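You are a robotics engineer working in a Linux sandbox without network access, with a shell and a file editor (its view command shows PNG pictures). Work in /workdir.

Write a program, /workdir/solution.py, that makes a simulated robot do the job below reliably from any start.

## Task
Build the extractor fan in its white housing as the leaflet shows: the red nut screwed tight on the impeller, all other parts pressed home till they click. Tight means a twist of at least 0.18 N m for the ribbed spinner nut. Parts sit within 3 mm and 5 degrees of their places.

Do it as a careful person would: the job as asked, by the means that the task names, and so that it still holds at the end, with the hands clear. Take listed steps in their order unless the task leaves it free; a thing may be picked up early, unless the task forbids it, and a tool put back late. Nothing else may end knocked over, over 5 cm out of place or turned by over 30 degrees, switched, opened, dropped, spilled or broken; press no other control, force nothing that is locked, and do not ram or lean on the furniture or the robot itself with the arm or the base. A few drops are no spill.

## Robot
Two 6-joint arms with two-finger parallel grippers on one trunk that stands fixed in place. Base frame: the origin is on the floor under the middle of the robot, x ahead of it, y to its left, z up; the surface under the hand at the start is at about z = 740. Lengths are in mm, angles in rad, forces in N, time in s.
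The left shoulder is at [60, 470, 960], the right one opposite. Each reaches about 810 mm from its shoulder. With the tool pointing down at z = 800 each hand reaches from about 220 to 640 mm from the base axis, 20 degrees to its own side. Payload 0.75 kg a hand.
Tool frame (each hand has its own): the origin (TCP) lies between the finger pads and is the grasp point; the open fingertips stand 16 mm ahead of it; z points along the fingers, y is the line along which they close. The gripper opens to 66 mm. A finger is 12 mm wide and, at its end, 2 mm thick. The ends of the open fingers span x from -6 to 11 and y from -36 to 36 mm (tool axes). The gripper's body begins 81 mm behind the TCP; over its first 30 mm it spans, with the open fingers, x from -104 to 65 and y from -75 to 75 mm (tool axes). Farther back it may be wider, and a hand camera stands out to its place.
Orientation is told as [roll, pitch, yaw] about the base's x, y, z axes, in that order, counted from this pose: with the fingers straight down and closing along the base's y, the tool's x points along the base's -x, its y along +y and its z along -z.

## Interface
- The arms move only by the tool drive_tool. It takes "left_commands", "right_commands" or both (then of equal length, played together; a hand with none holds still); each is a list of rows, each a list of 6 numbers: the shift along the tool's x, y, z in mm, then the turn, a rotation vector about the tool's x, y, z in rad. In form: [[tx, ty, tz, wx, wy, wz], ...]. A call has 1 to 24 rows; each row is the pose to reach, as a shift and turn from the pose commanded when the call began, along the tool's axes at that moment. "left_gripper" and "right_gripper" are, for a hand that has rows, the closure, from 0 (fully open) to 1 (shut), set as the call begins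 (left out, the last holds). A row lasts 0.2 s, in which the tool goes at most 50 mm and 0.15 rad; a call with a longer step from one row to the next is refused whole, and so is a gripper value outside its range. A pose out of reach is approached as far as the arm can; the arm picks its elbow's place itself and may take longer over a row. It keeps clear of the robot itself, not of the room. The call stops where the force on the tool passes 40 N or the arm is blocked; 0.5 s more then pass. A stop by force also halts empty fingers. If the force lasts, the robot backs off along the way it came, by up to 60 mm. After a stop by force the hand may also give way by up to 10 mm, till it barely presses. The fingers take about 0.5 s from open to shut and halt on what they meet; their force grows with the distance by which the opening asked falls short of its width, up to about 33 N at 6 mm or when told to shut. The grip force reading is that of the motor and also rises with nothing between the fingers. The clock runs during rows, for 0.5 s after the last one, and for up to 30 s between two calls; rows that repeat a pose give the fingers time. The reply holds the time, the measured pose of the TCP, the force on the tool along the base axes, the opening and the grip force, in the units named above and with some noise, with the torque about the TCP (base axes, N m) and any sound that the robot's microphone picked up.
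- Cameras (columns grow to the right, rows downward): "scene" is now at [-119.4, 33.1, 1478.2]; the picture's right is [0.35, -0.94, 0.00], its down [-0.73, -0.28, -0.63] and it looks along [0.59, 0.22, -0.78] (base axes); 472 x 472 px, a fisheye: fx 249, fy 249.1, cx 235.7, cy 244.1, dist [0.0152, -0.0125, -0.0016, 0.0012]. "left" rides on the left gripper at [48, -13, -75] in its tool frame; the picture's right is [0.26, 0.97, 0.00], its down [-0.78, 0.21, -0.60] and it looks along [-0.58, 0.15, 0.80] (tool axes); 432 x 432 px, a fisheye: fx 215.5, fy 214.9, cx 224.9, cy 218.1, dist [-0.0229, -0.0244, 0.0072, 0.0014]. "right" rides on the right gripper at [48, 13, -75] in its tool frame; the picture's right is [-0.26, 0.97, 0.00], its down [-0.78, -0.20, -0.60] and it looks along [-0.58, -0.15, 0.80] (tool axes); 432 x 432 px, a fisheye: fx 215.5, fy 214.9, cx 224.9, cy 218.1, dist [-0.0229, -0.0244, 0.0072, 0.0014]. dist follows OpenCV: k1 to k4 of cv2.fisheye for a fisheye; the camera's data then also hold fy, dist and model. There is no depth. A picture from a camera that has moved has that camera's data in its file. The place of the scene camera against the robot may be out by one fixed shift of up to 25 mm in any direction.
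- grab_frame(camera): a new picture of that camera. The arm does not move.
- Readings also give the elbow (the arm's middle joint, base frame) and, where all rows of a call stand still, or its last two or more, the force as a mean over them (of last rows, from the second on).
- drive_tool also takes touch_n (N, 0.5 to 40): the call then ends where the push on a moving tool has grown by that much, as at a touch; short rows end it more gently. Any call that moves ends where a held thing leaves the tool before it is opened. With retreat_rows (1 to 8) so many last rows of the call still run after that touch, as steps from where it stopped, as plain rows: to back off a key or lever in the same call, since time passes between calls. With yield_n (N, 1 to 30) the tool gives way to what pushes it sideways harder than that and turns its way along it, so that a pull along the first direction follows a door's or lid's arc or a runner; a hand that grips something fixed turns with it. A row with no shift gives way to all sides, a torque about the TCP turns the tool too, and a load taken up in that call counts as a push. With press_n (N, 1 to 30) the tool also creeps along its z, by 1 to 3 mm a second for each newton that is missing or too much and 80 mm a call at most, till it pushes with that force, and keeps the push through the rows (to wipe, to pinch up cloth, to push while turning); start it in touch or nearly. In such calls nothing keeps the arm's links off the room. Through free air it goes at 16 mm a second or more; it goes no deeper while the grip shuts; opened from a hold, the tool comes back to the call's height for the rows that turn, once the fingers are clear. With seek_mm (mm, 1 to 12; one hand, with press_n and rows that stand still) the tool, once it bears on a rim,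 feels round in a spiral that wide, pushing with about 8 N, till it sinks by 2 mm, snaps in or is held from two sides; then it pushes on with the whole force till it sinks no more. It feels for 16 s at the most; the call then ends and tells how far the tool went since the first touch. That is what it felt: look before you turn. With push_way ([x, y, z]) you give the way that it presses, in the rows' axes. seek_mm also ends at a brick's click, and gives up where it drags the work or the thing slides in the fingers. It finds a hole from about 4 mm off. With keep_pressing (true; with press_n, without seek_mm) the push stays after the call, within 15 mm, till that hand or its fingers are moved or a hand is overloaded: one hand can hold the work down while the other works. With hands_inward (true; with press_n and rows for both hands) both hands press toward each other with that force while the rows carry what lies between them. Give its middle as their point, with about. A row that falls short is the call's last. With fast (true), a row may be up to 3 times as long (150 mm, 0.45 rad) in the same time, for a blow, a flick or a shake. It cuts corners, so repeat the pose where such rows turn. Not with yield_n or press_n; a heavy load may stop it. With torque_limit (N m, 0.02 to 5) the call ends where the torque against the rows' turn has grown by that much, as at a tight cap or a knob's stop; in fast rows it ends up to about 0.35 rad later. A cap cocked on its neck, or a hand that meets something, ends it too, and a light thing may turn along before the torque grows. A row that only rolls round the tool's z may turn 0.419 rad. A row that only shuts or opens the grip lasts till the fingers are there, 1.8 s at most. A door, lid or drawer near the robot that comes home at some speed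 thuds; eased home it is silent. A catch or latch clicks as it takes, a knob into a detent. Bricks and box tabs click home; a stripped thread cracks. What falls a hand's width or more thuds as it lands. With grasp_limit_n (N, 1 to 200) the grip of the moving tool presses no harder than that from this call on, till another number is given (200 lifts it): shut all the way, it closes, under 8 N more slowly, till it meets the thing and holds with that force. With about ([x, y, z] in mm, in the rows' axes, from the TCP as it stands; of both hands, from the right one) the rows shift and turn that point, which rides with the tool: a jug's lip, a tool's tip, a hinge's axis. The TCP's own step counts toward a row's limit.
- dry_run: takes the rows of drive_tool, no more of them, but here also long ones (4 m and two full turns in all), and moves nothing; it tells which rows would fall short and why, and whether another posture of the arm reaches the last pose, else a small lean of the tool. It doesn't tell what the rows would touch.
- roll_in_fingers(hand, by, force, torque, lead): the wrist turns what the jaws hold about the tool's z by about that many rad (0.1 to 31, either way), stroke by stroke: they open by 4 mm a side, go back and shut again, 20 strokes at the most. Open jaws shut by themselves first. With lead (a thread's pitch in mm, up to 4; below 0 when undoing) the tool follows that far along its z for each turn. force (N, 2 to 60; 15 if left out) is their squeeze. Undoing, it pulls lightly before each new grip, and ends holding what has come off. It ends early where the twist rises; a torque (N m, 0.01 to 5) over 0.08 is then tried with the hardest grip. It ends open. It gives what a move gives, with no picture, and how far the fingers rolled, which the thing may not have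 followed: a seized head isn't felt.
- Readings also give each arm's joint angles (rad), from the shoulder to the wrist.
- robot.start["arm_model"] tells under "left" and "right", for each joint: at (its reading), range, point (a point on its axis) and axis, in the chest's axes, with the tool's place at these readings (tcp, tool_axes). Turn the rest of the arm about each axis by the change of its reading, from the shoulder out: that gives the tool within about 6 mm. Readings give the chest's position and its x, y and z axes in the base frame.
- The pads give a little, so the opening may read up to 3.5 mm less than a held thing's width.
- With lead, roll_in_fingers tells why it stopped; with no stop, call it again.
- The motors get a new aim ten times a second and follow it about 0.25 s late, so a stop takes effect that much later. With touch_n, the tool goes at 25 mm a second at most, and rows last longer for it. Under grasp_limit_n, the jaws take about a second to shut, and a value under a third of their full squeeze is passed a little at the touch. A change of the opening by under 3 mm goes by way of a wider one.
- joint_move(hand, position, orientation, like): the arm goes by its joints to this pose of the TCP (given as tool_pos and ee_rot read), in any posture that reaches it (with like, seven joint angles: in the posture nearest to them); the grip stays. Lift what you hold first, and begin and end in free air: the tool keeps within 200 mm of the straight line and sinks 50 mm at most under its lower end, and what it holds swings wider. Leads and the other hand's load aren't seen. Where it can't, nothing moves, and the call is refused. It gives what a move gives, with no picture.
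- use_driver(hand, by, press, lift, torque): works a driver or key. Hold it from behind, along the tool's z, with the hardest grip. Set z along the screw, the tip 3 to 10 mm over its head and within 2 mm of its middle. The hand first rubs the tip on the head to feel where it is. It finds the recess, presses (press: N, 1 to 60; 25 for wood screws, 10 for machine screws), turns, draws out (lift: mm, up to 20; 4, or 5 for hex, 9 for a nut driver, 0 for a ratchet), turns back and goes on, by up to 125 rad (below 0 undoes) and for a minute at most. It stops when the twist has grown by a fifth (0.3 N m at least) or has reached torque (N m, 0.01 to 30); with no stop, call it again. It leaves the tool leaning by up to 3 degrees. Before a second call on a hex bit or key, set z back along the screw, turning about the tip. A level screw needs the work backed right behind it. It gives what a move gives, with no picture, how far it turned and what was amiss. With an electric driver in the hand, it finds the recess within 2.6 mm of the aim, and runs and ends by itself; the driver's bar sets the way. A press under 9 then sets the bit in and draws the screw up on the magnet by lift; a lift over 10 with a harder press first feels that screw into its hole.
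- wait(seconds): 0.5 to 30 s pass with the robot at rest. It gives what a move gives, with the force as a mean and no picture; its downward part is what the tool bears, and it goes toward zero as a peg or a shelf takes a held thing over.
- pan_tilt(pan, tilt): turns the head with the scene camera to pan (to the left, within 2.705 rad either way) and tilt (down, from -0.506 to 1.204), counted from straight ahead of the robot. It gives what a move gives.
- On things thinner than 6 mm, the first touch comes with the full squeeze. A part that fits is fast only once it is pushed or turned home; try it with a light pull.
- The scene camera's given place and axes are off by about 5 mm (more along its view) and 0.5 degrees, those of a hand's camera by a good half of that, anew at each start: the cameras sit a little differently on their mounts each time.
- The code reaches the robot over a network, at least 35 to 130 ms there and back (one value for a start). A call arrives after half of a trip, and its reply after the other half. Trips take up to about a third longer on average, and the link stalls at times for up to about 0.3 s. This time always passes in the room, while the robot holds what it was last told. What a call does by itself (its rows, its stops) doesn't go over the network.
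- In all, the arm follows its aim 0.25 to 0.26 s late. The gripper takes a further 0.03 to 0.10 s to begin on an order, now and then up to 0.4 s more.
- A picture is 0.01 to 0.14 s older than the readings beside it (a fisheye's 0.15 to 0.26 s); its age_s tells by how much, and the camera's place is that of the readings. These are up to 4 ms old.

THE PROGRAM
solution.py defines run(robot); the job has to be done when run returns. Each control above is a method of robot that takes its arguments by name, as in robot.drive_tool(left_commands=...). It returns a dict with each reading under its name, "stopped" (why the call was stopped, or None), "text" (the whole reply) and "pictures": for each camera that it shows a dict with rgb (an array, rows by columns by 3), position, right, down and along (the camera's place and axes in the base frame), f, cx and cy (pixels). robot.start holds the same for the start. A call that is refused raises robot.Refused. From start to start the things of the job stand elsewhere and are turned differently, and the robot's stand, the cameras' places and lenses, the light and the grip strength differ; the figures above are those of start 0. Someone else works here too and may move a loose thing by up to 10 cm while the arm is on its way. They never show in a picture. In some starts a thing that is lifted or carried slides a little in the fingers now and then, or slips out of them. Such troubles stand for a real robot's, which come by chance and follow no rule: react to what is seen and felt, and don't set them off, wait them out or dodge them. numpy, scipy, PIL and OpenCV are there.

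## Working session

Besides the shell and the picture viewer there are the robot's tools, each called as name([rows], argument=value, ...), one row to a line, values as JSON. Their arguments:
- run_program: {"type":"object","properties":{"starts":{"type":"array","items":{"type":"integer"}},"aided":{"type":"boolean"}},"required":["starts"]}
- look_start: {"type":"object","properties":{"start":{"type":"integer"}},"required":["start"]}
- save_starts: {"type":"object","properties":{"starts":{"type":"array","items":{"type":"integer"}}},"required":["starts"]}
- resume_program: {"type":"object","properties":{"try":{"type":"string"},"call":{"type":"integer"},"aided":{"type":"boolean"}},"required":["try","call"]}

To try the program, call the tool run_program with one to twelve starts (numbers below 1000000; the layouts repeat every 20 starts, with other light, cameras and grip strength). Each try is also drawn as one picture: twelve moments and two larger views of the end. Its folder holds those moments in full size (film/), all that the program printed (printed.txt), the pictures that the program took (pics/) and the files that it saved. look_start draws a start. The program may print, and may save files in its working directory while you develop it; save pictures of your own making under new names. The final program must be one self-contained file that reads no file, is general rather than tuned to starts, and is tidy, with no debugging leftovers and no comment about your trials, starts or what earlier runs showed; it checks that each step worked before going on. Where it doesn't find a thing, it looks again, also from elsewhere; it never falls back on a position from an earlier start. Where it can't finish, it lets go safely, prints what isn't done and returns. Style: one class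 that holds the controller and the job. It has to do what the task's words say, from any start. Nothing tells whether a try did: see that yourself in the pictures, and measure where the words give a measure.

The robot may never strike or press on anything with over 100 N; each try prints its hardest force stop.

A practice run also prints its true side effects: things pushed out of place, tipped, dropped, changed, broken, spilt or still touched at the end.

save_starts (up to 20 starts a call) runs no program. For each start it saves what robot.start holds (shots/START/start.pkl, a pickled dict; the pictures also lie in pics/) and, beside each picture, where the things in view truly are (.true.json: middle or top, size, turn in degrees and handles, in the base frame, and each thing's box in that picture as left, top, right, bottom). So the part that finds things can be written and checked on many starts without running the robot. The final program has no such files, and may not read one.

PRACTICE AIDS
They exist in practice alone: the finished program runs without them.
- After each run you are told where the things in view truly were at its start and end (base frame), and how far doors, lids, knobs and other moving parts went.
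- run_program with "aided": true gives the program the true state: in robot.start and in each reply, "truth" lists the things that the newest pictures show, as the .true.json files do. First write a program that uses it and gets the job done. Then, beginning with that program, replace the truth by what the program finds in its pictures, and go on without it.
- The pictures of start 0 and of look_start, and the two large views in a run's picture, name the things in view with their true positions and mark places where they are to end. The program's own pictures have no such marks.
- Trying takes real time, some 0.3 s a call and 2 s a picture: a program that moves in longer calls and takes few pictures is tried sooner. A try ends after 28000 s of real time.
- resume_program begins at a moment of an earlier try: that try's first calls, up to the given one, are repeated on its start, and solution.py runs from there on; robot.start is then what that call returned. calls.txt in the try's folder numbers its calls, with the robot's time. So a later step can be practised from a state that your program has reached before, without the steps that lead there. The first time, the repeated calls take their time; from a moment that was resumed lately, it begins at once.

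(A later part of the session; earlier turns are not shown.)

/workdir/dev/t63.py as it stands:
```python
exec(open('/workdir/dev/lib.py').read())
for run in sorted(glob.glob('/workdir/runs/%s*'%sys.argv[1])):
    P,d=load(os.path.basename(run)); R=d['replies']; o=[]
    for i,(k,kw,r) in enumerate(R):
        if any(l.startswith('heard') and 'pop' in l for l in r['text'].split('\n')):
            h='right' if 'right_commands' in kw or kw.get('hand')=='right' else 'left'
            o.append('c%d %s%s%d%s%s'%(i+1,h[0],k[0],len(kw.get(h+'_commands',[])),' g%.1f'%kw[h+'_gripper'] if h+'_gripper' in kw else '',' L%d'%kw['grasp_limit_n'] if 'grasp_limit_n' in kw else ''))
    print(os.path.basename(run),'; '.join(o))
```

run_program(starts=[35,45,50,51,52,53,54,55], aided=true)

```text
start 35: the program ran to its end; ended at 1436 s after 1031 calls; force stops 0; side effects: none; picture: runs/063_start35/film.png
truly, at the start (base frame, mm): fan impeller middle [610.0, 172.0, 753.0], turned -98.0 degrees; fan motor middle [371.0, 69.0, 776.0], turned -76.0 degrees; capacitor middle [433.0, -293.0, 752.0], turned -129.0 degrees; timer module middle [552.0, -428.0, 752.0], turned -80.0 degrees; switch module middle [646.0, -434.0, 752.0], turned -83.0 degrees; fan cover middle [560.0, -236.0, 761.0], turned -93.0 degrees; grille slat middle [438.0, 313.0, 760.0], turned -70.0 degrees; grille slat middle [464.0, 322.0, 760.0], turned -70.0 degrees; grille slat middle [491.0, 332.0, 760.0], turned -70.0 degrees; grille slat middle [517.0, 341.0, 760.0], turned -70.0 degrees; grille slat middle [543.0, 351.0, 760.0], turned -70.0 degrees; slat stand middle [491.0, 332.0, 748.0], turned -70.0 degrees
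truly, at the end (base frame, mm): fan impeller middle [581.0, 0.0, 801.0], turned 136.0 degrees; ribbed spinner nut middle [580.0, 0.0, 822.0], turned -175.0 degrees; timer module middle [580.0, -72.0, 819.0], turned -90.0 degrees; fan cover middle [580.0, 0.0, 827.0], turned -90.0 degrees; grille slat middle [618.0, 0.0, 846.0], turned -90.0 degrees; grille slat middle [599.0, 0.0, 846.0], turned -90.0 degrees; grille slat middle [580.0, 0.0, 846.0], turned -90.0 degrees; grille slat middle [561.0, 0.0, 846.0], turned -90.0 degrees; grille slat middle [542.0, 0.0, 846.0], turned -90.0 degrees; slat stand middle [489.0, 331.0, 748.0], turned -71.0 degrees
The fan is built.

start 45: the program ran to its end; ended at 1616 s after 1220 calls; force stops 1, the hardest at 40 N; side effects: none; picture: runs/063_start45/film.png
truly, at the start (base frame, mm): fan impeller middle [561.0, 208.0, 753.0], turned -117.0 degrees; fan motor middle [459.0, 61.0, 776.0], turned -72.0 degrees; ribbed spinner nut middle [375.0, -373.0, 748.0], turned -111.0 degrees; capacitor middle [532.0, -397.0, 752.0], turned -100.0 degrees; timer module middle [756.0, -319.0, 752.0], turned -91.0 degrees; switch module middle [655.0, -440.0, 752.0], turned -73.0 degrees; fan cover middle [523.0, -223.0, 761.0], turned -81.0 degrees; grille slat middle [554.0, 354.0, 760.0], turned -58.0 degrees; grille slat middle [577.0, 369.0, 760.0], turned -58.0 degrees; grille slat middle [601.0, 384.0, 760.0], turned -58.0 degrees; grille slat middle [625.0, 399.0, 760.0], turned -58.0 degrees; grille slat middle [649.0, 413.0, 760.0], turned -58.0 degrees; slat stand middle [601.0, 384.0, 748.0], turned -58.0 degrees
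truly, at the end (base frame, mm): fan impeller middle [582.0, 0.0, 801.0], turned -180.0 degrees; fan motor middle [580.0, 0.0, 786.0], turned -175.0 degrees; ribbed spinner nut middle [580.0, 0.0, 822.0], turned -126.0 degrees; timer module middle [580.0, -72.0, 819.0], turned -91.0 degrees; fan cover middle [580.0, 0.0, 827.0], turned -90.0 degrees; grille slat middle [618.0, 0.0, 846.0], turned -90.0 degrees; grille slat middle [599.0, 0.0, 846.0], turned -90.0 degrees; grille slat middle [580.0, 0.0, 846.0], turned -90.0 degrees; grille slat middle [561.0, 0.0, 846.0], turned -90.0 degrees; grille slat middle [542.0, 0.0, 846.0], turned -90.0 degrees; slat stand middle [600.0, 383.0, 748.0], turned -58.0 degrees
The fan is built.

start 50: the program ran to its end; ended at 1442 s after 1096 calls; force stops 0; side effects: none; picture: runs/063_start50/film.png
truly, at the start (base frame, mm): fan impeller middle [641.0, 214.0, 753.0], turned -91.0 degrees; fan motor middle [539.0, 224.0, 776.0], turned -73.0 degrees; ribbed spinner nut middle [601.0, -440.0, 748.0], turned -75.0 degrees; capacitor middle [438.0, -391.0, 752.0], turned -72.0 degrees; timer module middle [601.0, -375.0, 752.0], turned -90.0 degrees; switch module middle [726.0, -370.0, 752.0], turned -123.0 degrees; fan cover middle [552.0, -248.0, 761.0], turned -93.0 degrees; grille slat middle [426.0, 335.0, 760.0], turned -67.0 degrees; grille slat middle [452.0, 346.0, 760.0], turned -67.0 degrees; grille slat middle [477.0, 357.0, 760.0], turned -67.0 degrees; grille slat middle [503.0, 368.0, 760.0], turned -67.0 degrees; grille slat middle [529.0, 379.0, 760.0], turned -67.0 degrees; slat stand middle [477.0, 357.0, 748.0], turned -67.0 degrees
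truly, at the end (base frame, mm): fan impeller middle [581.0, 1.0, 801.0], turned -165.0 degrees; ribbed spinner nut middle [580.0, 0.0, 822.0], turned -159.0 degrees; timer module middle [580.0, -72.0, 818.0], turned -90.0 degrees; fan cover middle [580.0, 0.0, 827.0], turned -90.0 degrees; grille slat middle [618.0, 0.0, 846.0], turned -90.0 degrees; grille slat middle [599.0, 0.0, 846.0], turned -90.0 degrees; grille slat middle [580.0, 0.0, 846.0], turned -90.0 degrees; grille slat middle [561.0, 0.0, 846.0], turned -90.0 degrees; grille slat middle [542.0, 0.0, 846.0], turned -90.0 degrees; slat stand middle [476.0, 357.0, 748.0], turned -68.0 degrees
The fan is built.

start 51: the program ran to its end; ended at 399 s after 316 calls; force stops 0; side effects: none; picture: runs/063_start51/film.png
truly, at the start (base frame, mm): fan impeller middle [616.0, 177.0, 753.0], turned -109.0 degrees; fan motor middle [416.0, 152.0, 776.0], turned -114.0 degrees; ribbed spinner nut middle [414.0, -354.0, 748.0], turned -85.0 degrees; capacitor middle [550.0, -361.0, 752.0], turned -108.0 degrees; timer module middle [746.0, -309.0, 752.0], turned -121.0 degrees; switch module middle [678.0, -299.0, 752.0], turned -101.0 degrees; fan cover middle [513.0, -229.0, 761.0], turned -90.0 degrees; grille slat middle [397.0, 332.0, 760.0], turned -93.0 degrees; grille slat middle [425.0, 330.0, 760.0], turned -93.0 degrees; grille slat middle [453.0, 329.0, 760.0], turned -93.0 degrees; grille slat middle [481.0, 327.0, 760.0], turned -93.0 degrees; grille slat middle [509.0, 326.0, 760.0], turned -93.0 degrees; slat stand middle [453.0, 329.0, 748.0], turned -93.0 degrees
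truly, at the end (base frame, mm): fan impeller middle [581.0, 1.0, 801.0], turned -105.0 degrees; ribbed spinner nut middle [580.0, 0.0, 830.0], turned -91.0 degrees; capacitor middle [550.0, -361.0, 752.0], turned -108.0 degrees; timer module middle [746.0, -309.0, 752.0], turned -121.0 degrees; switch module middle [678.0, -299.0, 752.0], turned -101.0 degrees; fan cover middle [513.0, -229.0, 761.0], turned -90.0 degrees; grille slat middle [397.0, 332.0, 760.0], turned -93.0 degrees; grille slat middle [425.0, 330.0, 760.0], turned -93.0 degrees; grille slat middle [453.0, 329.0, 760.0], turned -93.0 degrees; grille slat middle [481.0, 327.0, 760.0], turned -93.0 degrees; grille slat middle [509.0, 326.0, 760.0], turned -93.0 degrees; slat stand middle [453.0, 329.0, 748.0], turned -93.0 degrees
Trying again: the nut slipped out of the fingers.
Trying again: the nut was not found.
Trying again: the nut was not found.
Trying again: the nut was not found.
Stopped: the nut was not found. Not done: nut, capacitor, timer, switch, cover, first slat, second slat, third slat, fourth slat, fifth slat

start 52: the program ran to its end; ended at 1535 s after 1171 calls; force stops 0; side effects: none; picture: runs/063_start52/film.png
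truly, at the start (base frame, mm): fan impeller middle [603.0, 180.0, 753.0], turned -101.0 degrees; fan motor middle [386.0, 78.0, 776.0], turned -100.0 degrees; ribbed spinner nut middle [395.0, -245.0, 748.0], turned -118.0 degrees; capacitor middle [436.0, -382.0, 752.0], turned -112.0 degrees; timer module middle [724.0, -338.0, 752.0], turned -97.0 degrees; switch module middle [684.0, -419.0, 752.0], turned -94.0 degrees; fan cover middle [550.0, -216.0, 761.0], turned -85.0 degrees; grille slat middle [482.0, 368.0, 760.0], turned -111.0 degrees; grille slat middle [508.0, 358.0, 760.0], turned -111.0 degrees; grille slat middle [534.0, 348.0, 760.0], turned -111.0 degrees; grille slat middle [560.0, 338.0, 760.0], turned -111.0 degrees; grille slat middle [586.0, 327.0, 760.0], turned -111.0 degrees; slat stand middle [534.0, 348.0, 748.0], turned -111.0 degrees
truly, at the end (base frame, mm): fan impeller middle [580.0, -2.0, 801.0], turned 69.0 degrees; ribbed spinner nut middle [580.0, 0.0, 822.0], turned 68.0 degrees; timer module middle [580.0, -72.0, 819.0], turned -90.0 degrees; fan cover middle [580.0, 0.0, 827.0], turned -90.0 degrees; grille slat middle [618.0, 0.0, 846.0], turned -90.0 degrees; grille slat middle [599.0, 0.0, 846.0], turned -90.0 degrees; grille slat middle [580.0, 0.0, 846.0], turned -90.0 degrees; grille slat middle [561.0, 0.0, 846.0], turned -90.0 degrees; grille slat middle [542.0, 0.0, 846.0], turned 90.0 degrees; slat stand middle [533.0, 348.0, 748.0], turned -111.0 degrees
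The fan is built.

start 53: the program ran to its end; ended at 383 s after 281 calls; force stops 0; side effects: none; picture: runs/063_start53/film.png
truly, at the start (base frame, mm): fan impeller middle [589.0, 184.0, 753.0], turned -110.0 degrees; fan motor middle [414.0, 83.0, 776.0], turned -106.0 degrees; ribbed spinner nut middle [404.0, -359.0, 748.0], turned -65.0 degrees; capacitor middle [604.0, -390.0, 752.0], turned -101.0 degrees; timer module middle [757.0, -377.0, 752.0], turned -82.0 degrees; switch module middle [725.0, -301.0, 752.0], turned -93.0 degrees; fan cover middle [540.0, -247.0, 761.0], turned -87.0 degrees; grille slat middle [451.0, 323.0, 760.0], turned -65.0 degrees; grille slat middle [477.0, 334.0, 760.0], turned -65.0 degrees; grille slat middle [502.0, 346.0, 760.0], turned -65.0 degrees; grille slat middle [528.0, 358.0, 760.0], turned -65.0 degrees; grille slat middle [553.0, 369.0, 760.0], turned -65.0 degrees
truly, at the end (base frame, mm): fan impeller middle [589.0, 184.0, 753.0], turned -110.0 degrees; fan motor middle [363.0, 54.0, 761.0], turned -61.0 degrees; ribbed spinner nut middle [404.0, -359.0, 748.0], turned -65.0 degrees; capacitor middle [604.0, -390.0, 752.0], turned -101.0 degrees; timer module middle [757.0, -377.0, 752.0], turned -82.0 degrees; switch module middle [725.0, -301.0, 752.0], turned -93.0 degrees; fan cover middle [540.0, -247.0, 761.0], turned -87.0 degrees; grille slat middle [451.0, 323.0, 760.0], turned -65.0 degrees; grille slat middle [477.0, 334.0, 760.0], turned -65.0 degrees; grille slat middle [502.0, 346.0, 760.0], turned -65.0 degrees; grille slat middle [528.0, 358.0, 760.0], turned -65.0 degrees; grille slat middle [553.0, 369.0, 760.0], turned -65.0 degrees; slat stand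 middle [502.0, 346.0, 748.0], turned -65.0 degrees
Trying again: the motor slipped out of the fingers.
Trying again: the motor was not found.
Trying again: the motor was not found.
Trying again: the motor was not found.
Stopped: the motor was not found. Not done: motor, impeller, nut, capacitor, timer, switch, cover, first slat, second slat, third slat, fourth slat, fifth slat

start 54: the program ran to its end; ended at 1476 s after 1040 calls; force stops 2, the hardest at 40 N; side effects: none; picture: runs/063_start54/film.png
truly, at the start (base frame, mm): fan impeller middle [662.0, 171.0, 753.0], turned -69.0 degrees; fan motor middle [475.0, 190.0, 776.0], turned -115.0 degrees; ribbed spinner nut middle [461.0, -402.0, 748.0], turned -112.0 degrees; timer module middle [744.0, -390.0, 752.0], turned -56.0 degrees; switch module middle [655.0, -404.0, 752.0], turned -104.0 degrees; fan cover middle [513.0, -213.0, 761.0], turned -109.0 degrees; grille slat middle [547.0, 389.0, 760.0], turned -87.0 degrees; grille slat middle [575.0, 390.0, 760.0], turned -87.0 degrees; grille slat middle [603.0, 392.0, 760.0], turned -87.0 degrees; grille slat middle [631.0, 393.0, 760.0], turned -87.0 degrees; grille slat middle [659.0, 394.0, 760.0], turned -87.0 degrees
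truly, at the end (base frame, mm): fan impeller middle [581.0, 2.0, 801.0], turned -131.0 degrees; ribbed spinner nut middle [580.0, 0.0, 822.0], turned -154.0 degrees; timer module middle [580.0, -72.0, 818.0], turned -89.0 degrees; fan cover middle [580.0, 0.0, 827.0], turned -90.0 degrees; grille slat middle [618.0, 0.0, 846.0], turned -90.0 degrees; grille slat middle [599.0, 0.0, 846.0], turned -90.0 degrees; grille slat middle [580.0, 0.0, 846.0], turned -90.0 degrees; grille slat middle [561.0, 0.0, 846.0], turned -90.0 degrees; grille slat middle [542.0, 0.0, 846.0], turned -90.0 degrees; slat stand middle [604.0, 392.0, 748.0], turned -89.0 degrees
The fan is built.

start 55: the program ran to its end; ended at 1418 s after 1067 calls; force stops 1, the hardest at 40 N; side effects: none; picture: runs/063_start55/film.png
truly, at the start (base frame, mm): fan impeller middle [610.0, 172.0, 753.0], turned -98.0 degrees; fan motor middle [371.0, 69.0, 776.0], turned -76.0 degrees; ribbed spinner nut middle [606.0, -375.0, 748.0], turned -118.0 degrees; capacitor middle [433.0, -293.0, 752.0], turned -129.0 degrees; timer module middle [552.0, -428.0, 752.0], turned -80.0 degrees; switch module middle [646.0, -434.0, 752.0], turned -83.0 degrees; fan cover middle [560.0, -236.0, 761.0], turned -93.0 degrees; grille slat middle [438.0, 313.0, 760.0], turned -70.0 degrees; grille slat middle [464.0, 322.0, 760.0], turned -70.0 degrees; grille slat middle [491.0, 332.0, 760.0], turned -70.0 degrees; grille slat middle [517.0, 341.0, 760.0], turned -70.0 degrees; grille slat middle [543.0, 351.0, 760.0], turned -70.0 degrees; slat stand middle [491.0, 332.0, 748.0], turned -70.0 degrees
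truly, at the end (base frame, mm): fan impeller middle [581.0, 0.0, 801.0], turned 168.0 degrees; ribbed spinner nut middle [580.0, 0.0, 822.0], turned 104.0 degrees; timer module middle [580.0, -72.0, 818.0], turned -90.0 degrees; fan cover middle [580.0, 0.0, 827.0], turned -90.0 degrees; grille slat middle [618.0, 0.0, 846.0], turned -90.0 degrees; grille slat middle [599.0, 0.0, 846.0], turned -90.0 degrees; grille slat middle [580.0, 0.0, 846.0], turned -90.0 degrees; grille slat middle [561.0, 0.0, 846.0], turned -90.0 degrees; grille slat middle [542.0, 0.0, 846.0], turned -90.0 degrees; slat stand middle [486.0, 330.0, 748.0], turned -71.0 degrees
The fan is built.
```

```bash
cd /workdir; cat > st.sh <<'EOF'
#!/bin/bash
for d in /workdir/runs/$1*; do echo "$(basename $d): $(grep -E "Error|stopped in|heard: .*(thud|crack)|Setback|refused" $d/log.txt | sed -E 's/^[0-9.]+ //; s/ slat//; s/\(the readings.*//; s/; the comm.*//' | tr -s ' ' | cut -c1-200 | tr '\n' ';') | $(grep RESULT $d/log.txt | awk '{printf "%s ",$2}') | D: $(grep -E "stroke True" $d/log.txt | grep -o -E "D-?[0-9]+" | tr -d D | tr '\n' ' ')"; done
EOF
./st.sh 063; python3 dev/t63.py 063
```

```text
063_start35:  | c122 c166 c467 c555 c605 c659 c696 c753 c814 c876 c937 c1029  | D: -50 -56 -57 -58 -59 -63 -64 
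063_start45:  c416 !! stopped in row 6 (right hand): the force on the tool passed its limit at 40 N ; | c122 c169 c445 c523 c576 c627 c665 c727 c784 c879 c970 c1218  | D: 65 55 55 53 49 
063_start50:  | c122 c176 c499 c579 c632 c687 c729 c794 c857 c921 c1008 c1094  | D: 108 65 21 -1 -1 -2 -8 -9 
063_start51: c210 Setback the nut slipped out of the fingers;c242 Setback the nut was not found;c266 Setback the nut was not found;c290 Setback the nut was not found;c314 Setback the nut was not found; | c124 c168  | D: 
063_start52:  | c123 c184 c542 c623 c674 c726 c766 c837 c900 c990 c1079 c1169  | D: -30 -35 -36 -37 -37 
063_start53: c99 Setback the motor slipped out of the fingers;c133 Setback the motor was not found;c157 Setback the motor was not found;c255 Setback the motor was not found;c279 Setback the motor was not found; |  | D: 
063_start54:  c422 !! heard: pop | stopped in row 6 (right hand): the force on the tool passed its limit at 40 N ; c470 !! heard: pop | stopped in row 6 (right hand): the force on the tool passed its limit at 40 N ; | c121 c167 c480 c556 c611 c661 c697 c762 c822 c884 c979 c1038  | D: 52 29 26 25 25 23 
063_start55:  c259 !! heard: snap | stopped in row 2 (right hand): the held thing left the tool; c414 !! stopped in row 7 (right hand): the force on the tool passed its limit at 40 N ; | c121 c166 c455 c535 c610 c657 c696 c754 c814 c913 c1003 c1065  | D: -113 -115 -115 -115 -118 
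063_start35 c382 rd13; c418 rd13; c449 rd13; c983 ld3 g0.8; c984 ld3
063_start45 c366 rd15; c427 rd13; c826 ld3 g0.8; c843 rd2; c941 rd2; c1011 ld6; c1121 rd2; c1135 rd3; c1157 rd3
063_start50 c963 ld3 g0.8; c1068 rd2
063_start51 
063_start52 c323 rd15; c444 rd15; c461 rd15; c505 rd13; c525 rd13; c811 ld2; c881 ld3 g0.8; c945 ld3 g0.8; c1037 ld3 g0.8; c1038 ld3; c1142 rd2
063_start53 
063_start54 c221 rd15; c245 rd15; c278 rd15; c422 rd13; c470 rd13; c953 rd2
063_start55 c248 rd15; c857 ld3 g0.8; c874 rd2; c959 ld3 g0.8
```

```bash
cd /workdir && wc -l src/*.py && cat src/a_geometry.py src/b_vision.py
```

```text
  197 src/a_geometry.py
  275 src/b_vision.py
  216 src/c_models.py
  250 src/d_control.py
  211 src/e_seeing.py
  307 src/f_handling.py
  137 src/g_job.py
  107 src/h_slats.py
   64 src/i_build.py
 1764 total
"""Builds the extractor fan: motor, impeller, nut, three modules, cover, five slats.

Lengths are in mm, angles in rad unless a name says degrees; poses are 4 x 4 matrices in the base frame.
"""
import re
from contextlib import suppress
from functools import lru_cache
from itertools import product
from types import SimpleNamespace as Record

import cv2
import numpy as np
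from scipy.spatial.transform import Rotation

# ---------------------------------------------------------------- geometry


def rotation(vector):
    return cv2.Rodrigues(np.asarray(vector, float))[0]


def rot_x(angle):
    c, s = np.cos(angle), np.sin(angle)
    return np.array([[1, 0, 0], [0, c, -s], [0, s, c]])


def rot_y(angle):
    c, s = np.cos(angle), np.sin(angle)
    return np.array([[c, 0, s], [0, 1, 0], [-s, 0, c]])


def rot_z(angle):
    c, s = np.cos(angle), np.sin(angle)
    return np.array([[c, -s, 0], [s, c, 0], [0, 0, 1]])


def pose(axes=None, place=(0, 0, 0)):
    T = np.eye(4)
    if axes is not None:
        T[:3, :3] = axes
    T[:3, 3] = place
    return T


def shift(x=0., y=0., z=0.):
    return pose(None, (x, y, z))


def inverse(T):
    return pose(T[:3, :3].T, -T[:3, :3].T @ T[:3, 3])


def apply(T, points):
    return np.asarray(points, float) @ T[:3, :3].T + T[:3, 3]


def from_twist(twist):
    return pose(rotation(twist[3:]), twist[:3])


def to_twist(T):
    return np.r_[T[:3, 3], Rotation.from_matrix(T[:3, :3]).as_rotvec()]


def turned(T, axes, point):
    """Pose T after the rotation `axes` (base frame) about `point`."""
    return pose(axes, point - axes @ point) @ T


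def tipped(T, sway, pitch, height=0.):
    """Pose T with its top tipped toward its -x and its -y end dipped (degrees), about a point at `height` in it."""
    return T @ shift(z=height) @ pose(rot_x(np.radians(pitch)) @ rot_y(-np.radians(sway))) @ shift(z=-height)


def between(A, B, part):
    turn = to_twist(inverse(A) @ B)[3:]
    return pose(A[:3, :3] @ rotation(turn * part), A[:3, 3] + (B[:3, 3] - A[:3, 3]) * part)


def yaw_of(T):
    return np.arctan2(T[1, 0] - T[0, 1], T[0, 0] + T[1, 1])


def tilt_of(T):
    return np.arccos(np.clip(T[2, 2], -1, 1))


def wrap(angle, period=2 * np.pi):
    return (angle + period / 2) % period - period / 2


def steps(start, end, longest):
    return np.linspace(start, end, int(abs(end - start) / longest) + 2)[1:]


def norm(vectors):
    return np.linalg.norm(vectors, axis=-1)


def unit(vectors):
    return vectors / np.maximum(norm(vectors), 1e-12)[..., None]


# ---------------------------------------------------------------- the arms

HANDS = ('left', 'right')
OTHER = {'left': 'right', 'right': 'left'}
SIDE = {'left': 1, 'right': -1}
SHOULDER = {'left': np.array([60., 470, 960]), 'right': np.array([60., -470, 960])}
UPPER_ARM, FOREARM, HAND = np.array([59.55, 0, 300]), 300., 199.74
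LOWEST = np.array([-3., -1.8, .25, -3., -1.8, -3.])
HIGHEST = np.array([3., 1.2217, 3.05, 3., 2.19, 3.])
STIFFNESS = np.array([43., 265, 227, 78, 37, 10.4])                  # N m per rad
SAG = np.radians([0, .03, 0, -.2, .1, 0])                            # unread yield per N m of weight
DOWN = np.diag([-1., 1, -1])
FLANGE = rot_y(np.pi / 2)
MOUNT = {'left': pose(rotation([-.5442, -.4187, 1.2644]), [48.2, -12.8, -74.4]),
         'right': pose(rotation([-.4484, -.5826, 1.7598]), [48.2, 12.6, -75.9])}
OPENING = 66.
TIP = np.array([10., 0, 15.5])                                       # lowest corner of a leaning finger


def leaning(heading, lean, sway=0.):
    """Tool axes (degrees): fingers lean toward `heading`, close across it, and sway about it."""
    heading, lean, sway = np.radians([heading, lean, sway])
    return rot_z(heading) @ rot_x(sway) @ rot_y(-lean) @ DOWN


def chain(hand, q):
    """Tool pose, joint axes and points on them, for waist, shoulder, elbow and three wrist angles."""
    waist = rot_z(q[0])
    upper = waist @ rot_y(q[1])
    fore = upper @ rot_y(q[2] - np.pi / 2)
    rolled = fore @ rot_x(q[3])
    bent = rolled @ rot_y(q[4])
    elbow = SHOULDER[hand] + upper @ UPPER_ARM
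    wrist = elbow + FOREARM * fore[:, 0]
    axes = np.array([waist[:, 2], waist[:, 1], waist[:, 1], fore[:, 0], rolled[:, 1], bent[:, 0]])
    points = np.array([SHOULDER[hand]] * 2 + [elbow] + [wrist] * 3)
    return pose(bent @ rot_x(q[5]) @ FLANGE, wrist + HAND * bent[:, 0]), axes, points


def forward(hand, q):
    return chain(hand, q)[0]


def jacobian(hand, q):
    T, axes, points = chain(hand, q)
    return np.vstack([np.cross(axes, T[:3, 3] - points).T, axes.T])


def solve(hand, T, near=None, spare=1e-6):
    """Joint angles for a tool pose, elbow up, the wrist as `near` has it and `spare` mm or more short of full reach."""
    wrist = T[:3, 3] - HAND * T[:3, 2] - SHOULDER[hand]
    upper = norm(UPPER_ARM)
    span = np.clip(norm(wrist), 20, upper + FOREARM - spare)
    rise = np.arctan2(wrist[2], np.hypot(wrist[0], wrist[1]))
    at_shoulder = np.arccos((upper ** 2 + span ** 2 - FOREARM ** 2) / (2 * upper * span))
    at_wrist = np.arccos((FOREARM ** 2 + span ** 2 - upper ** 2) / (2 * FOREARM * span))
    waist = np.arctan2(wrist[1], wrist[0])
    shoulder = np.arctan2(UPPER_ARM[2], UPPER_ARM[0]) - rise - at_shoulder
    M = (rot_z(waist) @ rot_y(at_wrist - rise)).T @ T[:3, :3] @ FLANGE.T
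    q = np.array([waist, shoulder, np.pi / 2 - rise + at_wrist - shoulder,
                  np.arctan2(M[1, 0], -M[2, 0]), np.arccos(np.clip(M[0, 0], -1, 1)), np.arctan2(M[0, 1], M[0, 2])])
    if near is None:
        return q
    options = [near + wrap(option - near) for option in (q, q * [1, 1, 1, 1, -1, 1] + [0, 0, 0, np.pi, 0, np.pi])]
    return min(options, key=lambda option: norm(option - near))


def weight_torque(hand, q):
    """What the arm's own weight puts on each joint, in N m."""
    T, axes, points = chain(hand, q)
    masses = ((1., points[1] + .65 * (points[2] - points[1]), 2), (.9, points[2] + .55 * (points[3] - points[2]), 3),
              (.85, apply(T, [-15, 0, -110]), 6))
    torque = np.zeros(6)
    for mass, centre, joints in masses:
        torque[:joints] += (np.cross(centre - points, [0, 0, -9.81e-3 * mass]) * axes).sum(1)[:joints]
    return torque


def slack(hand, q):
    """Middle and half width of the band in which friction lets a joint's aim lie off its angle."""
    load = weight_torque(hand, q) / STIFFNESS
    return (-load * [0, .56, .5, .6, 0, 0] - [0, .004, 0, 0, 0, 0],
            abs(load) * [0, .56, 0, 0, 0, 0] + [.003, .002, .006, .004, .006, .002])


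def heading_of(tool):
    """The way, in degrees, across which the fingers close."""
    return np.degrees(np.arctan2(-tool[0, 1], tool[1, 1]))


def bearing(hand, place):
    """The way, in degrees, from a shoulder to a place."""
    return np.degrees(np.arctan2(*(place[:3] - SHOULDER[hand])[1::-1]))

# ---------------------------------------------------------------- pictures and outlines


def make_picture(data):
    axes = np.array([data['right'], data['down'], data['along']], float).T
    left, _, right = np.linalg.svd(axes)
    told = pose(left @ right, data['position'])
    return Record(rgb=np.asarray(data['rgb'], np.float32), focal=np.array([data['f'], data.get('fy', data['f'])]),
                  centre=np.array([data['cx'], data['cy']]), dist=np.array(data['dist']), told=told, pose=told,
                  blockers=[], classes=None)


def to_pixels(picture, seen):
    """Fisheye projection of points given in the camera's frame."""
    off_axis = np.maximum(np.hypot(seen[..., 0], seen[..., 1]), 1e-9)
    angle = np.arctan2(off_axis, seen[..., 2])
    radius = angle * np.polyval(np.r_[picture.dist[::-1], 1], angle ** 2)
    return picture.centre + picture.focal * (radius / off_axis)[..., None] * seen[..., :2]


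def project(picture, points):
    return to_pixels(picture, apply(inverse(picture.pose), points))


def rays(picture, pixels):
    flat = (np.asarray(pixels, float) - picture.centre) / picture.focal
    radius = angle = norm(flat)
    for _ in range(8):
        angle = radius / np.polyval(np.r_[picture.dist[::-1], 1], angle ** 2)
    seen = np.concatenate([unit(flat) * np.sin(angle)[..., None], np.cos(angle)[..., None]], -1)
    return seen @ picture.pose[:3, :3].T


def on_level(picture, pixels, height):
    way, eye = rays(picture, pixels), picture.pose[:3, 3]
    return eye + way * ((height - eye[2]) / np.minimum(way[..., 2], -1e-3))[..., None]


def sample(image, pixels):
    pixels = pixels.astype(np.float32)
    return cv2.remap(image, pixels[..., 0], pixels[..., 1], cv2.INTER_LINEAR)


def in_frame(picture, pixels, border=4):
    size = np.array(picture.rgb.shape[1::-1])
    inside = (pixels > border).all(-1) & (pixels < size - 1 - border).all(-1)
    return inside & (norm((pixels - picture.centre) / picture.focal) < 1. - border / picture.focal[0])


def circle(radius, centre=(0, 0), corners=32):
    angles = np.arange(corners) * 2 * np.pi / corners
    return radius * np.c_[np.cos(angles), np.sin(angles)] + centre


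def rectangle(half_x, half_y, centre=(0, 0)):
    return np.array([[1., -1], [1, 1], [-1, 1], [-1, -1]]) * [half_x, half_y] + centre


def solid(*levels):
    """A convex body from stacked (height, polygon) levels, with its faces and edges."""
    corner = np.array([np.c_[polygon, np.full(len(polygon), height)] for height, polygon in levels], float)
    following = np.roll(corner, -1, 1)
    sides = unit(np.cross(following[1:] - corner[:-1], corner[1:] - following[:-1]))
    up = np.tile([0., 0, 1], (1, corner.shape[1], 1))
    normal = np.concatenate([-up, sides, up])
    offset = (normal * np.concatenate([corner[:1], corner[:-1], corner[-1:]])).sum(2)
    face = np.arange(offset.size).reshape(offset.shape)
    return Record(normal=normal.reshape(-1, 3), offset=offset.ravel(), corners=corner.reshape(-1, 3),
                  start=np.concatenate([corner, corner[:-1]]).reshape(-1, 3),
                  end=np.concatenate([following, corner[1:]]).reshape(-1, 3),
                  face_a=np.r_[face[:-1].ravel(), face[1:-1].ravel()],
                  face_b=np.r_[face[1:].ravel(), np.roll(face[1:-1], 1, 1).ravel()])


def prism(polygon, bottom, top):
    return solid((bottom, polygon), (top, polygon))


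def turned_body(*profile):
    return solid(*[(height, circle(radius)) for height, radius in profile])


def silhouette(body, eye):
    """Starts, ends and outward directions of the edges that bound a convex body as seen from `eye`."""
    facing = body.normal @ eye > body.offset
    rim = facing[body.face_a] != facing[body.face_b]
    return body.start[rim], body.end[rim], body.normal[body.face_a[rim]] + body.normal[body.face_b[rim]]


def loop(polygon, height):
    """A level polygon as edges, in the form of `silhouette`."""
    start = np.c_[polygon, np.full(len(polygon), height)]
    end = np.roll(start, -1, 0)
    return start, end, np.cross(end - start, [0, 0, 1])


def hidden(body, eye, points, margin=0.):
    """Which points a convex body, grown by `margin`, hides from `eye`."""
    a = body.normal @ eye - body.offset - margin
    b = points @ body.normal.T - body.offset - margin
    crossing = a / np.where(a == b, 1e-9, a - b)
    enter = np.where((a > 0) & (b <= 0), crossing, 0).max(1)
    leave = np.where((a <= 0) & (b > 0), crossing, 1).min(1)
    return (enter < leave) & ~((a > 0) & (b > 0)).any(1)


def unblocked(picture, points, blockers=()):
    free = np.ones(len(points), bool)
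    for body, T, margin in list(picture.blockers) + list(blockers):
        back = inverse(T)
        free &= ~hidden(body, apply(back, picture.pose[:3, 3]), apply(back, points), margin)
    return free


def edge_points(picture, model, T, blockers=(), spacing=3.):
    """Points along the edges of a model at pose T that the picture should show.

    A model's `edges(eye)` lists (starts, ends, outward directions, colour); the colour is a weighting of red, green
    and blue that falls across the edge going outward, or zero for any change. Its `bodies` hide edges behind them.
    """
    eye = apply(inverse(T), picture.pose[:3, 3])
    found = []
    for start, end, outward, colour in model.edges(eye):
        length = norm(project(picture, apply(T, start)) - project(picture, apply(T, end)))
        run = np.r_[0, np.cumsum(np.minimum(length, 400))]
        at = np.arange(spacing / 2, run[-1], spacing)
        i = np.searchsorted(run, at) - 1
        part = (at - run[i]) / (run[i + 1] - run[i])
        found.append((start[i] + (end - start)[i] * part[:, None], (end - start)[i], outward[i],
                      np.tile(colour, (len(i), 1))))
    points, along, outward, colour = (np.concatenate(column) for column in zip(*found))
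    pixels = project(picture, apply(T, points))
    own = [(body, T, -.3) for body in model.bodies]
    keep = in_frame(picture, pixels) & unblocked(picture, apply(T, points), own + list(blockers))
    points, pixels = points[keep], pixels[keep]
    tangent = unit(project(picture, apply(T, points + .01 * unit(along[keep]))) - pixels)
    normal = tangent[:, ::-1] * [1, -1]
    away = project(picture, apply(T, points + .01 * unit(outward[keep]))) - pixels
    normal *= np.sign((normal * away).sum(1))[:, None]
    return Record(points=points, pixels=pixels, normal=normal, colour=colour[keep].astype(np.float32))


def match_edges(picture, edges, reach):
    """Looks across each edge point for the best step; adds where it lies and how much it counts."""
    offsets = np.arange(-reach - 1, reach + 1.01, .5)
    line = edges.pixels[:, None] + offsets[None, :, None] * edges.normal[:, None]
    aside = (edges.normal[:, ::-1] * [1, -1])[:, None]
    profile = sum(sample(picture.rgb, line + k * aside) for k in (-1, 0, 1)) / 3
    change, offsets = profile[:, :-2] - profile[:, 2:], offsets[1:-1]
    fall = np.where(edges.colour.any(1)[:, None], (change * edges.colour[:, None]).sum(2), norm(change) / 1.7)
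    best = np.argmax((fall * np.exp(-.5 * (offsets / reach) ** 2))[:, 1:-1], 1) + 1
    before, peak, after = (fall[np.arange(len(fall)), best + k] for k in (-1, 0, 1))
    offset = offsets[best] + .5 * np.clip(.5 * (before - after) / np.minimum(before - 2 * peak + after, -1e-6), -1, 1)
    edges.found = edges.pixels + offset[:, None] * edges.normal
    edges.weight = np.clip(peak / 20, 0, 1) * (peak > 4) * (peak >= np.maximum(before, after))
    return edges


def edge_error(picture, edges, T):
    return ((edges.found - project(picture, apply(T, edges.points))) * edges.normal).sum(1)


def fit(pictures, model, T, spread, reaches=(6, 4, 2.5, 2), blockers=(), prior=None):
    """Refines a model's pose on its edges in one or more pictures.

    `spread` is how far the pose may stray from `prior` along and about the model's own axes. Returns the pose, the
    information that the pictures hold on it, and the share and number of edge points that agree.
    """
    prior = T if prior is None else prior
    hold = np.diag(1 / np.maximum(spread, 1e-6) ** 2)
    nudges = [from_twist(twist) for twist in np.eye(6) * 1e-4]
    result = Record(pose=T, information=np.zeros((6, 6)), share=0., count=0)
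    for reach in reaches:
        views = [(picture, edge_points(picture, model, T, blockers)) for picture in pictures]
        views = [(picture, match_edges(picture, edges, reach)) for picture, edges in views if len(edges.points)]
        if not views:
            return result
        weight = np.concatenate([edges.weight for _, edges in views])
        for _ in range(3):
            error, *nudged = (np.concatenate([edge_error(picture, edges, T @ nudge) for picture, edges in views])
                              for nudge in [np.eye(4)] + nudges)
            slope = (error - np.array(nudged)).T / 1e-4
            trust = weight / (1 + (error / (reach / 4)) ** 2)
            information = slope.T @ (slope * trust[:, None])
            pull = slope.T @ (trust * error) - hold @ to_twist(inverse(prior) @ T)
            T = T @ from_twist(np.linalg.solve(information + hold, pull))
    agree = (abs(error) < 1.2) & (weight > 0)
    return Record(pose=T, information=information, share=agree.mean(), count=agree.sum())


def slide_into_place(picture, model, T, reach, turns=(0,), scales=(1,), blockers=()):
    """Where the model's outline best fits the picture when slid, turned and scaled: its edge points and pixels."""
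    edges = edge_points(picture, model, T, blockers, spacing=4)
    if len(edges.points) < 10:
        return edges, None
    blur = cv2.GaussianBlur(picture.rgb, (0, 0), 2.)
    across, down = cv2.Sobel(blur, -1, 1, 0) / 8, cv2.Sobel(blur, -1, 0, 1) / 8
    offsets = np.arange(-reach, reach + 1, 2)
    slides = np.stack(np.meshgrid(offsets, offsets), -1).reshape(-1, 2)
    middle, best, best_score = edges.pixels.mean(0), None, -np.inf
    for turn in turns:
        for scale in scales:
            pixels = (edges.pixels - middle) @ rot_z(turn)[:2, :2].T * scale + middle
            tried = pixels[:, None] + slides
            rise = sum((sample(slope, tried) * edges.colour[:, None]).sum(2) * edges.normal[:, k:k + 1]
                       for k, slope in enumerate((across, down)))
            score = np.clip(-rise, -4, 10).sum(0)
            if score.max() > best_score:
                best, best_score = pixels + slides[score.argmax()], score.max()
    return edges, best


def pose_from_pixels(picture, points, pixels, T, spread):
    """The pose near T that puts model points on these pixels."""
    prior, hold = T, np.diag(1 / np.maximum(spread, 1e-6) ** 2)
    for _ in range(5):
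        now = project(picture, apply(T, points))
        slope = np.stack([(project(picture, apply(T @ from_twist(twist), points)) - now).ravel() / 1e-4
                          for twist in np.eye(6) * 1e-4], 1)
        pull = slope.T @ (pixels - now).ravel() - hold @ to_twist(inverse(prior) @ T)
        T = T @ from_twist(np.linalg.solve(slope.T @ slope + hold, pull))
    return T


def ramp(values, start, end):
    return np.clip((values - start) / (end - start), 0, 1)


def colour_classes(picture, table_height):
    """How much each pixel looks like each kind of surface, judged against the table's own colour; NaN if unseen."""
    rows, columns = picture.rgb.shape[:2]
    pixels = np.stack(np.meshgrid(np.arange(0, columns, 3), np.arange(0, rows, 3)), -1).reshape(-1, 2)
    places = on_level(picture, pixels, table_height + 10)
    seen = in_frame(picture, pixels) & (rays(picture, pixels)[:, 2] < -.1) & unblocked(picture, places)
    tone = np.log(cv2.GaussianBlur(picture.rgb, (0, 0), .7) + 6)
    table = tone[pixels[:, 1], pixels[:, 0]][seen & (norm(places[:, :2] - [550, 0]) < 520)]
    blueness = table[:, 2] - table[:, 0]
    tone = tone - np.median(table[blueness > np.percentile(blueness, 85) - .12], 0)
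    warm, green, light = tone @ np.float32([1, 0, -1]), tone @ np.float32([-1, 2, -1]), tone.mean(2)
    plain = ramp(abs(green), .35, .2)
    neutral = ramp(warm, .1, .22) * ramp(warm, .7, .5) * plain
    classes = {'table': ramp(warm, .22, .1) * plain * ramp(light, -1.1, -.8), 'dark': ramp(light, -.45, -.9) * plain,
               'grey': neutral * ramp(light, -1.1, -.8), 'white': neutral * ramp(light, .1, .3),
               'warm': ramp(warm, .45, .75) * ramp(green, -.45, -.25), 'green': ramp(green, .25, .7),
               'red': ramp(warm, .45, .75) * ramp(green, -.25, -.5)}
    seen = np.kron(seen.reshape(-1, len(range(0, columns, 3))), np.ones((3, 3)))[:rows, :columns]
    return {name: np.where(seen, image, np.nan).astype(np.float32) for name, image in classes.items()}


def likeness(picture, marks, places, axes):
    """For each place, how well the picture shows the colours of a model's marks there; NaN where it can't tell."""
    score = np.ones(len(places))
    for name, points in marks:
        pixels = project(picture, places[:, None] + points @ axes.T).astype(np.float32)
        values = cv2.remap(picture.classes[name], pixels[..., 0], pixels[..., 1], cv2.INTER_NEAREST,
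                           borderValue=np.nan)
        known = np.isfinite(values).sum(1)
        score *= np.where(known > .4 * len(points), np.nansum(values, 1) / np.maximum(known, 1), np.nan)
    return score


def search(pictures, model, places, yaws, count=3):
    """The likeliest upright poses of a model among these places and yaws, each with its score."""
    scores = np.array([[likeness(picture, model.marks, places, rot_z(yaw)) for picture in pictures] for yaw in yaws])
    scores = np.nansum(scores, 1) / np.maximum(np.isfinite(scores).sum(1), 1)
    found = []
    for _ in range(count):
        turn, at = np.unravel_index(scores.argmax(), scores.shape)
        near = norm(places - places[at]) < 12
        weight = ramp(scores[turn], .85 * scores[turn, at], scores[turn, at] + 1e-6) * near + 1e-9 * near
        found.append((scores[turn, at], pose(rot_z(yaws[turn]), weight @ places / weight.sum())))
        scores[:, norm(places - places[at]) < 25] = 0
    return found
```

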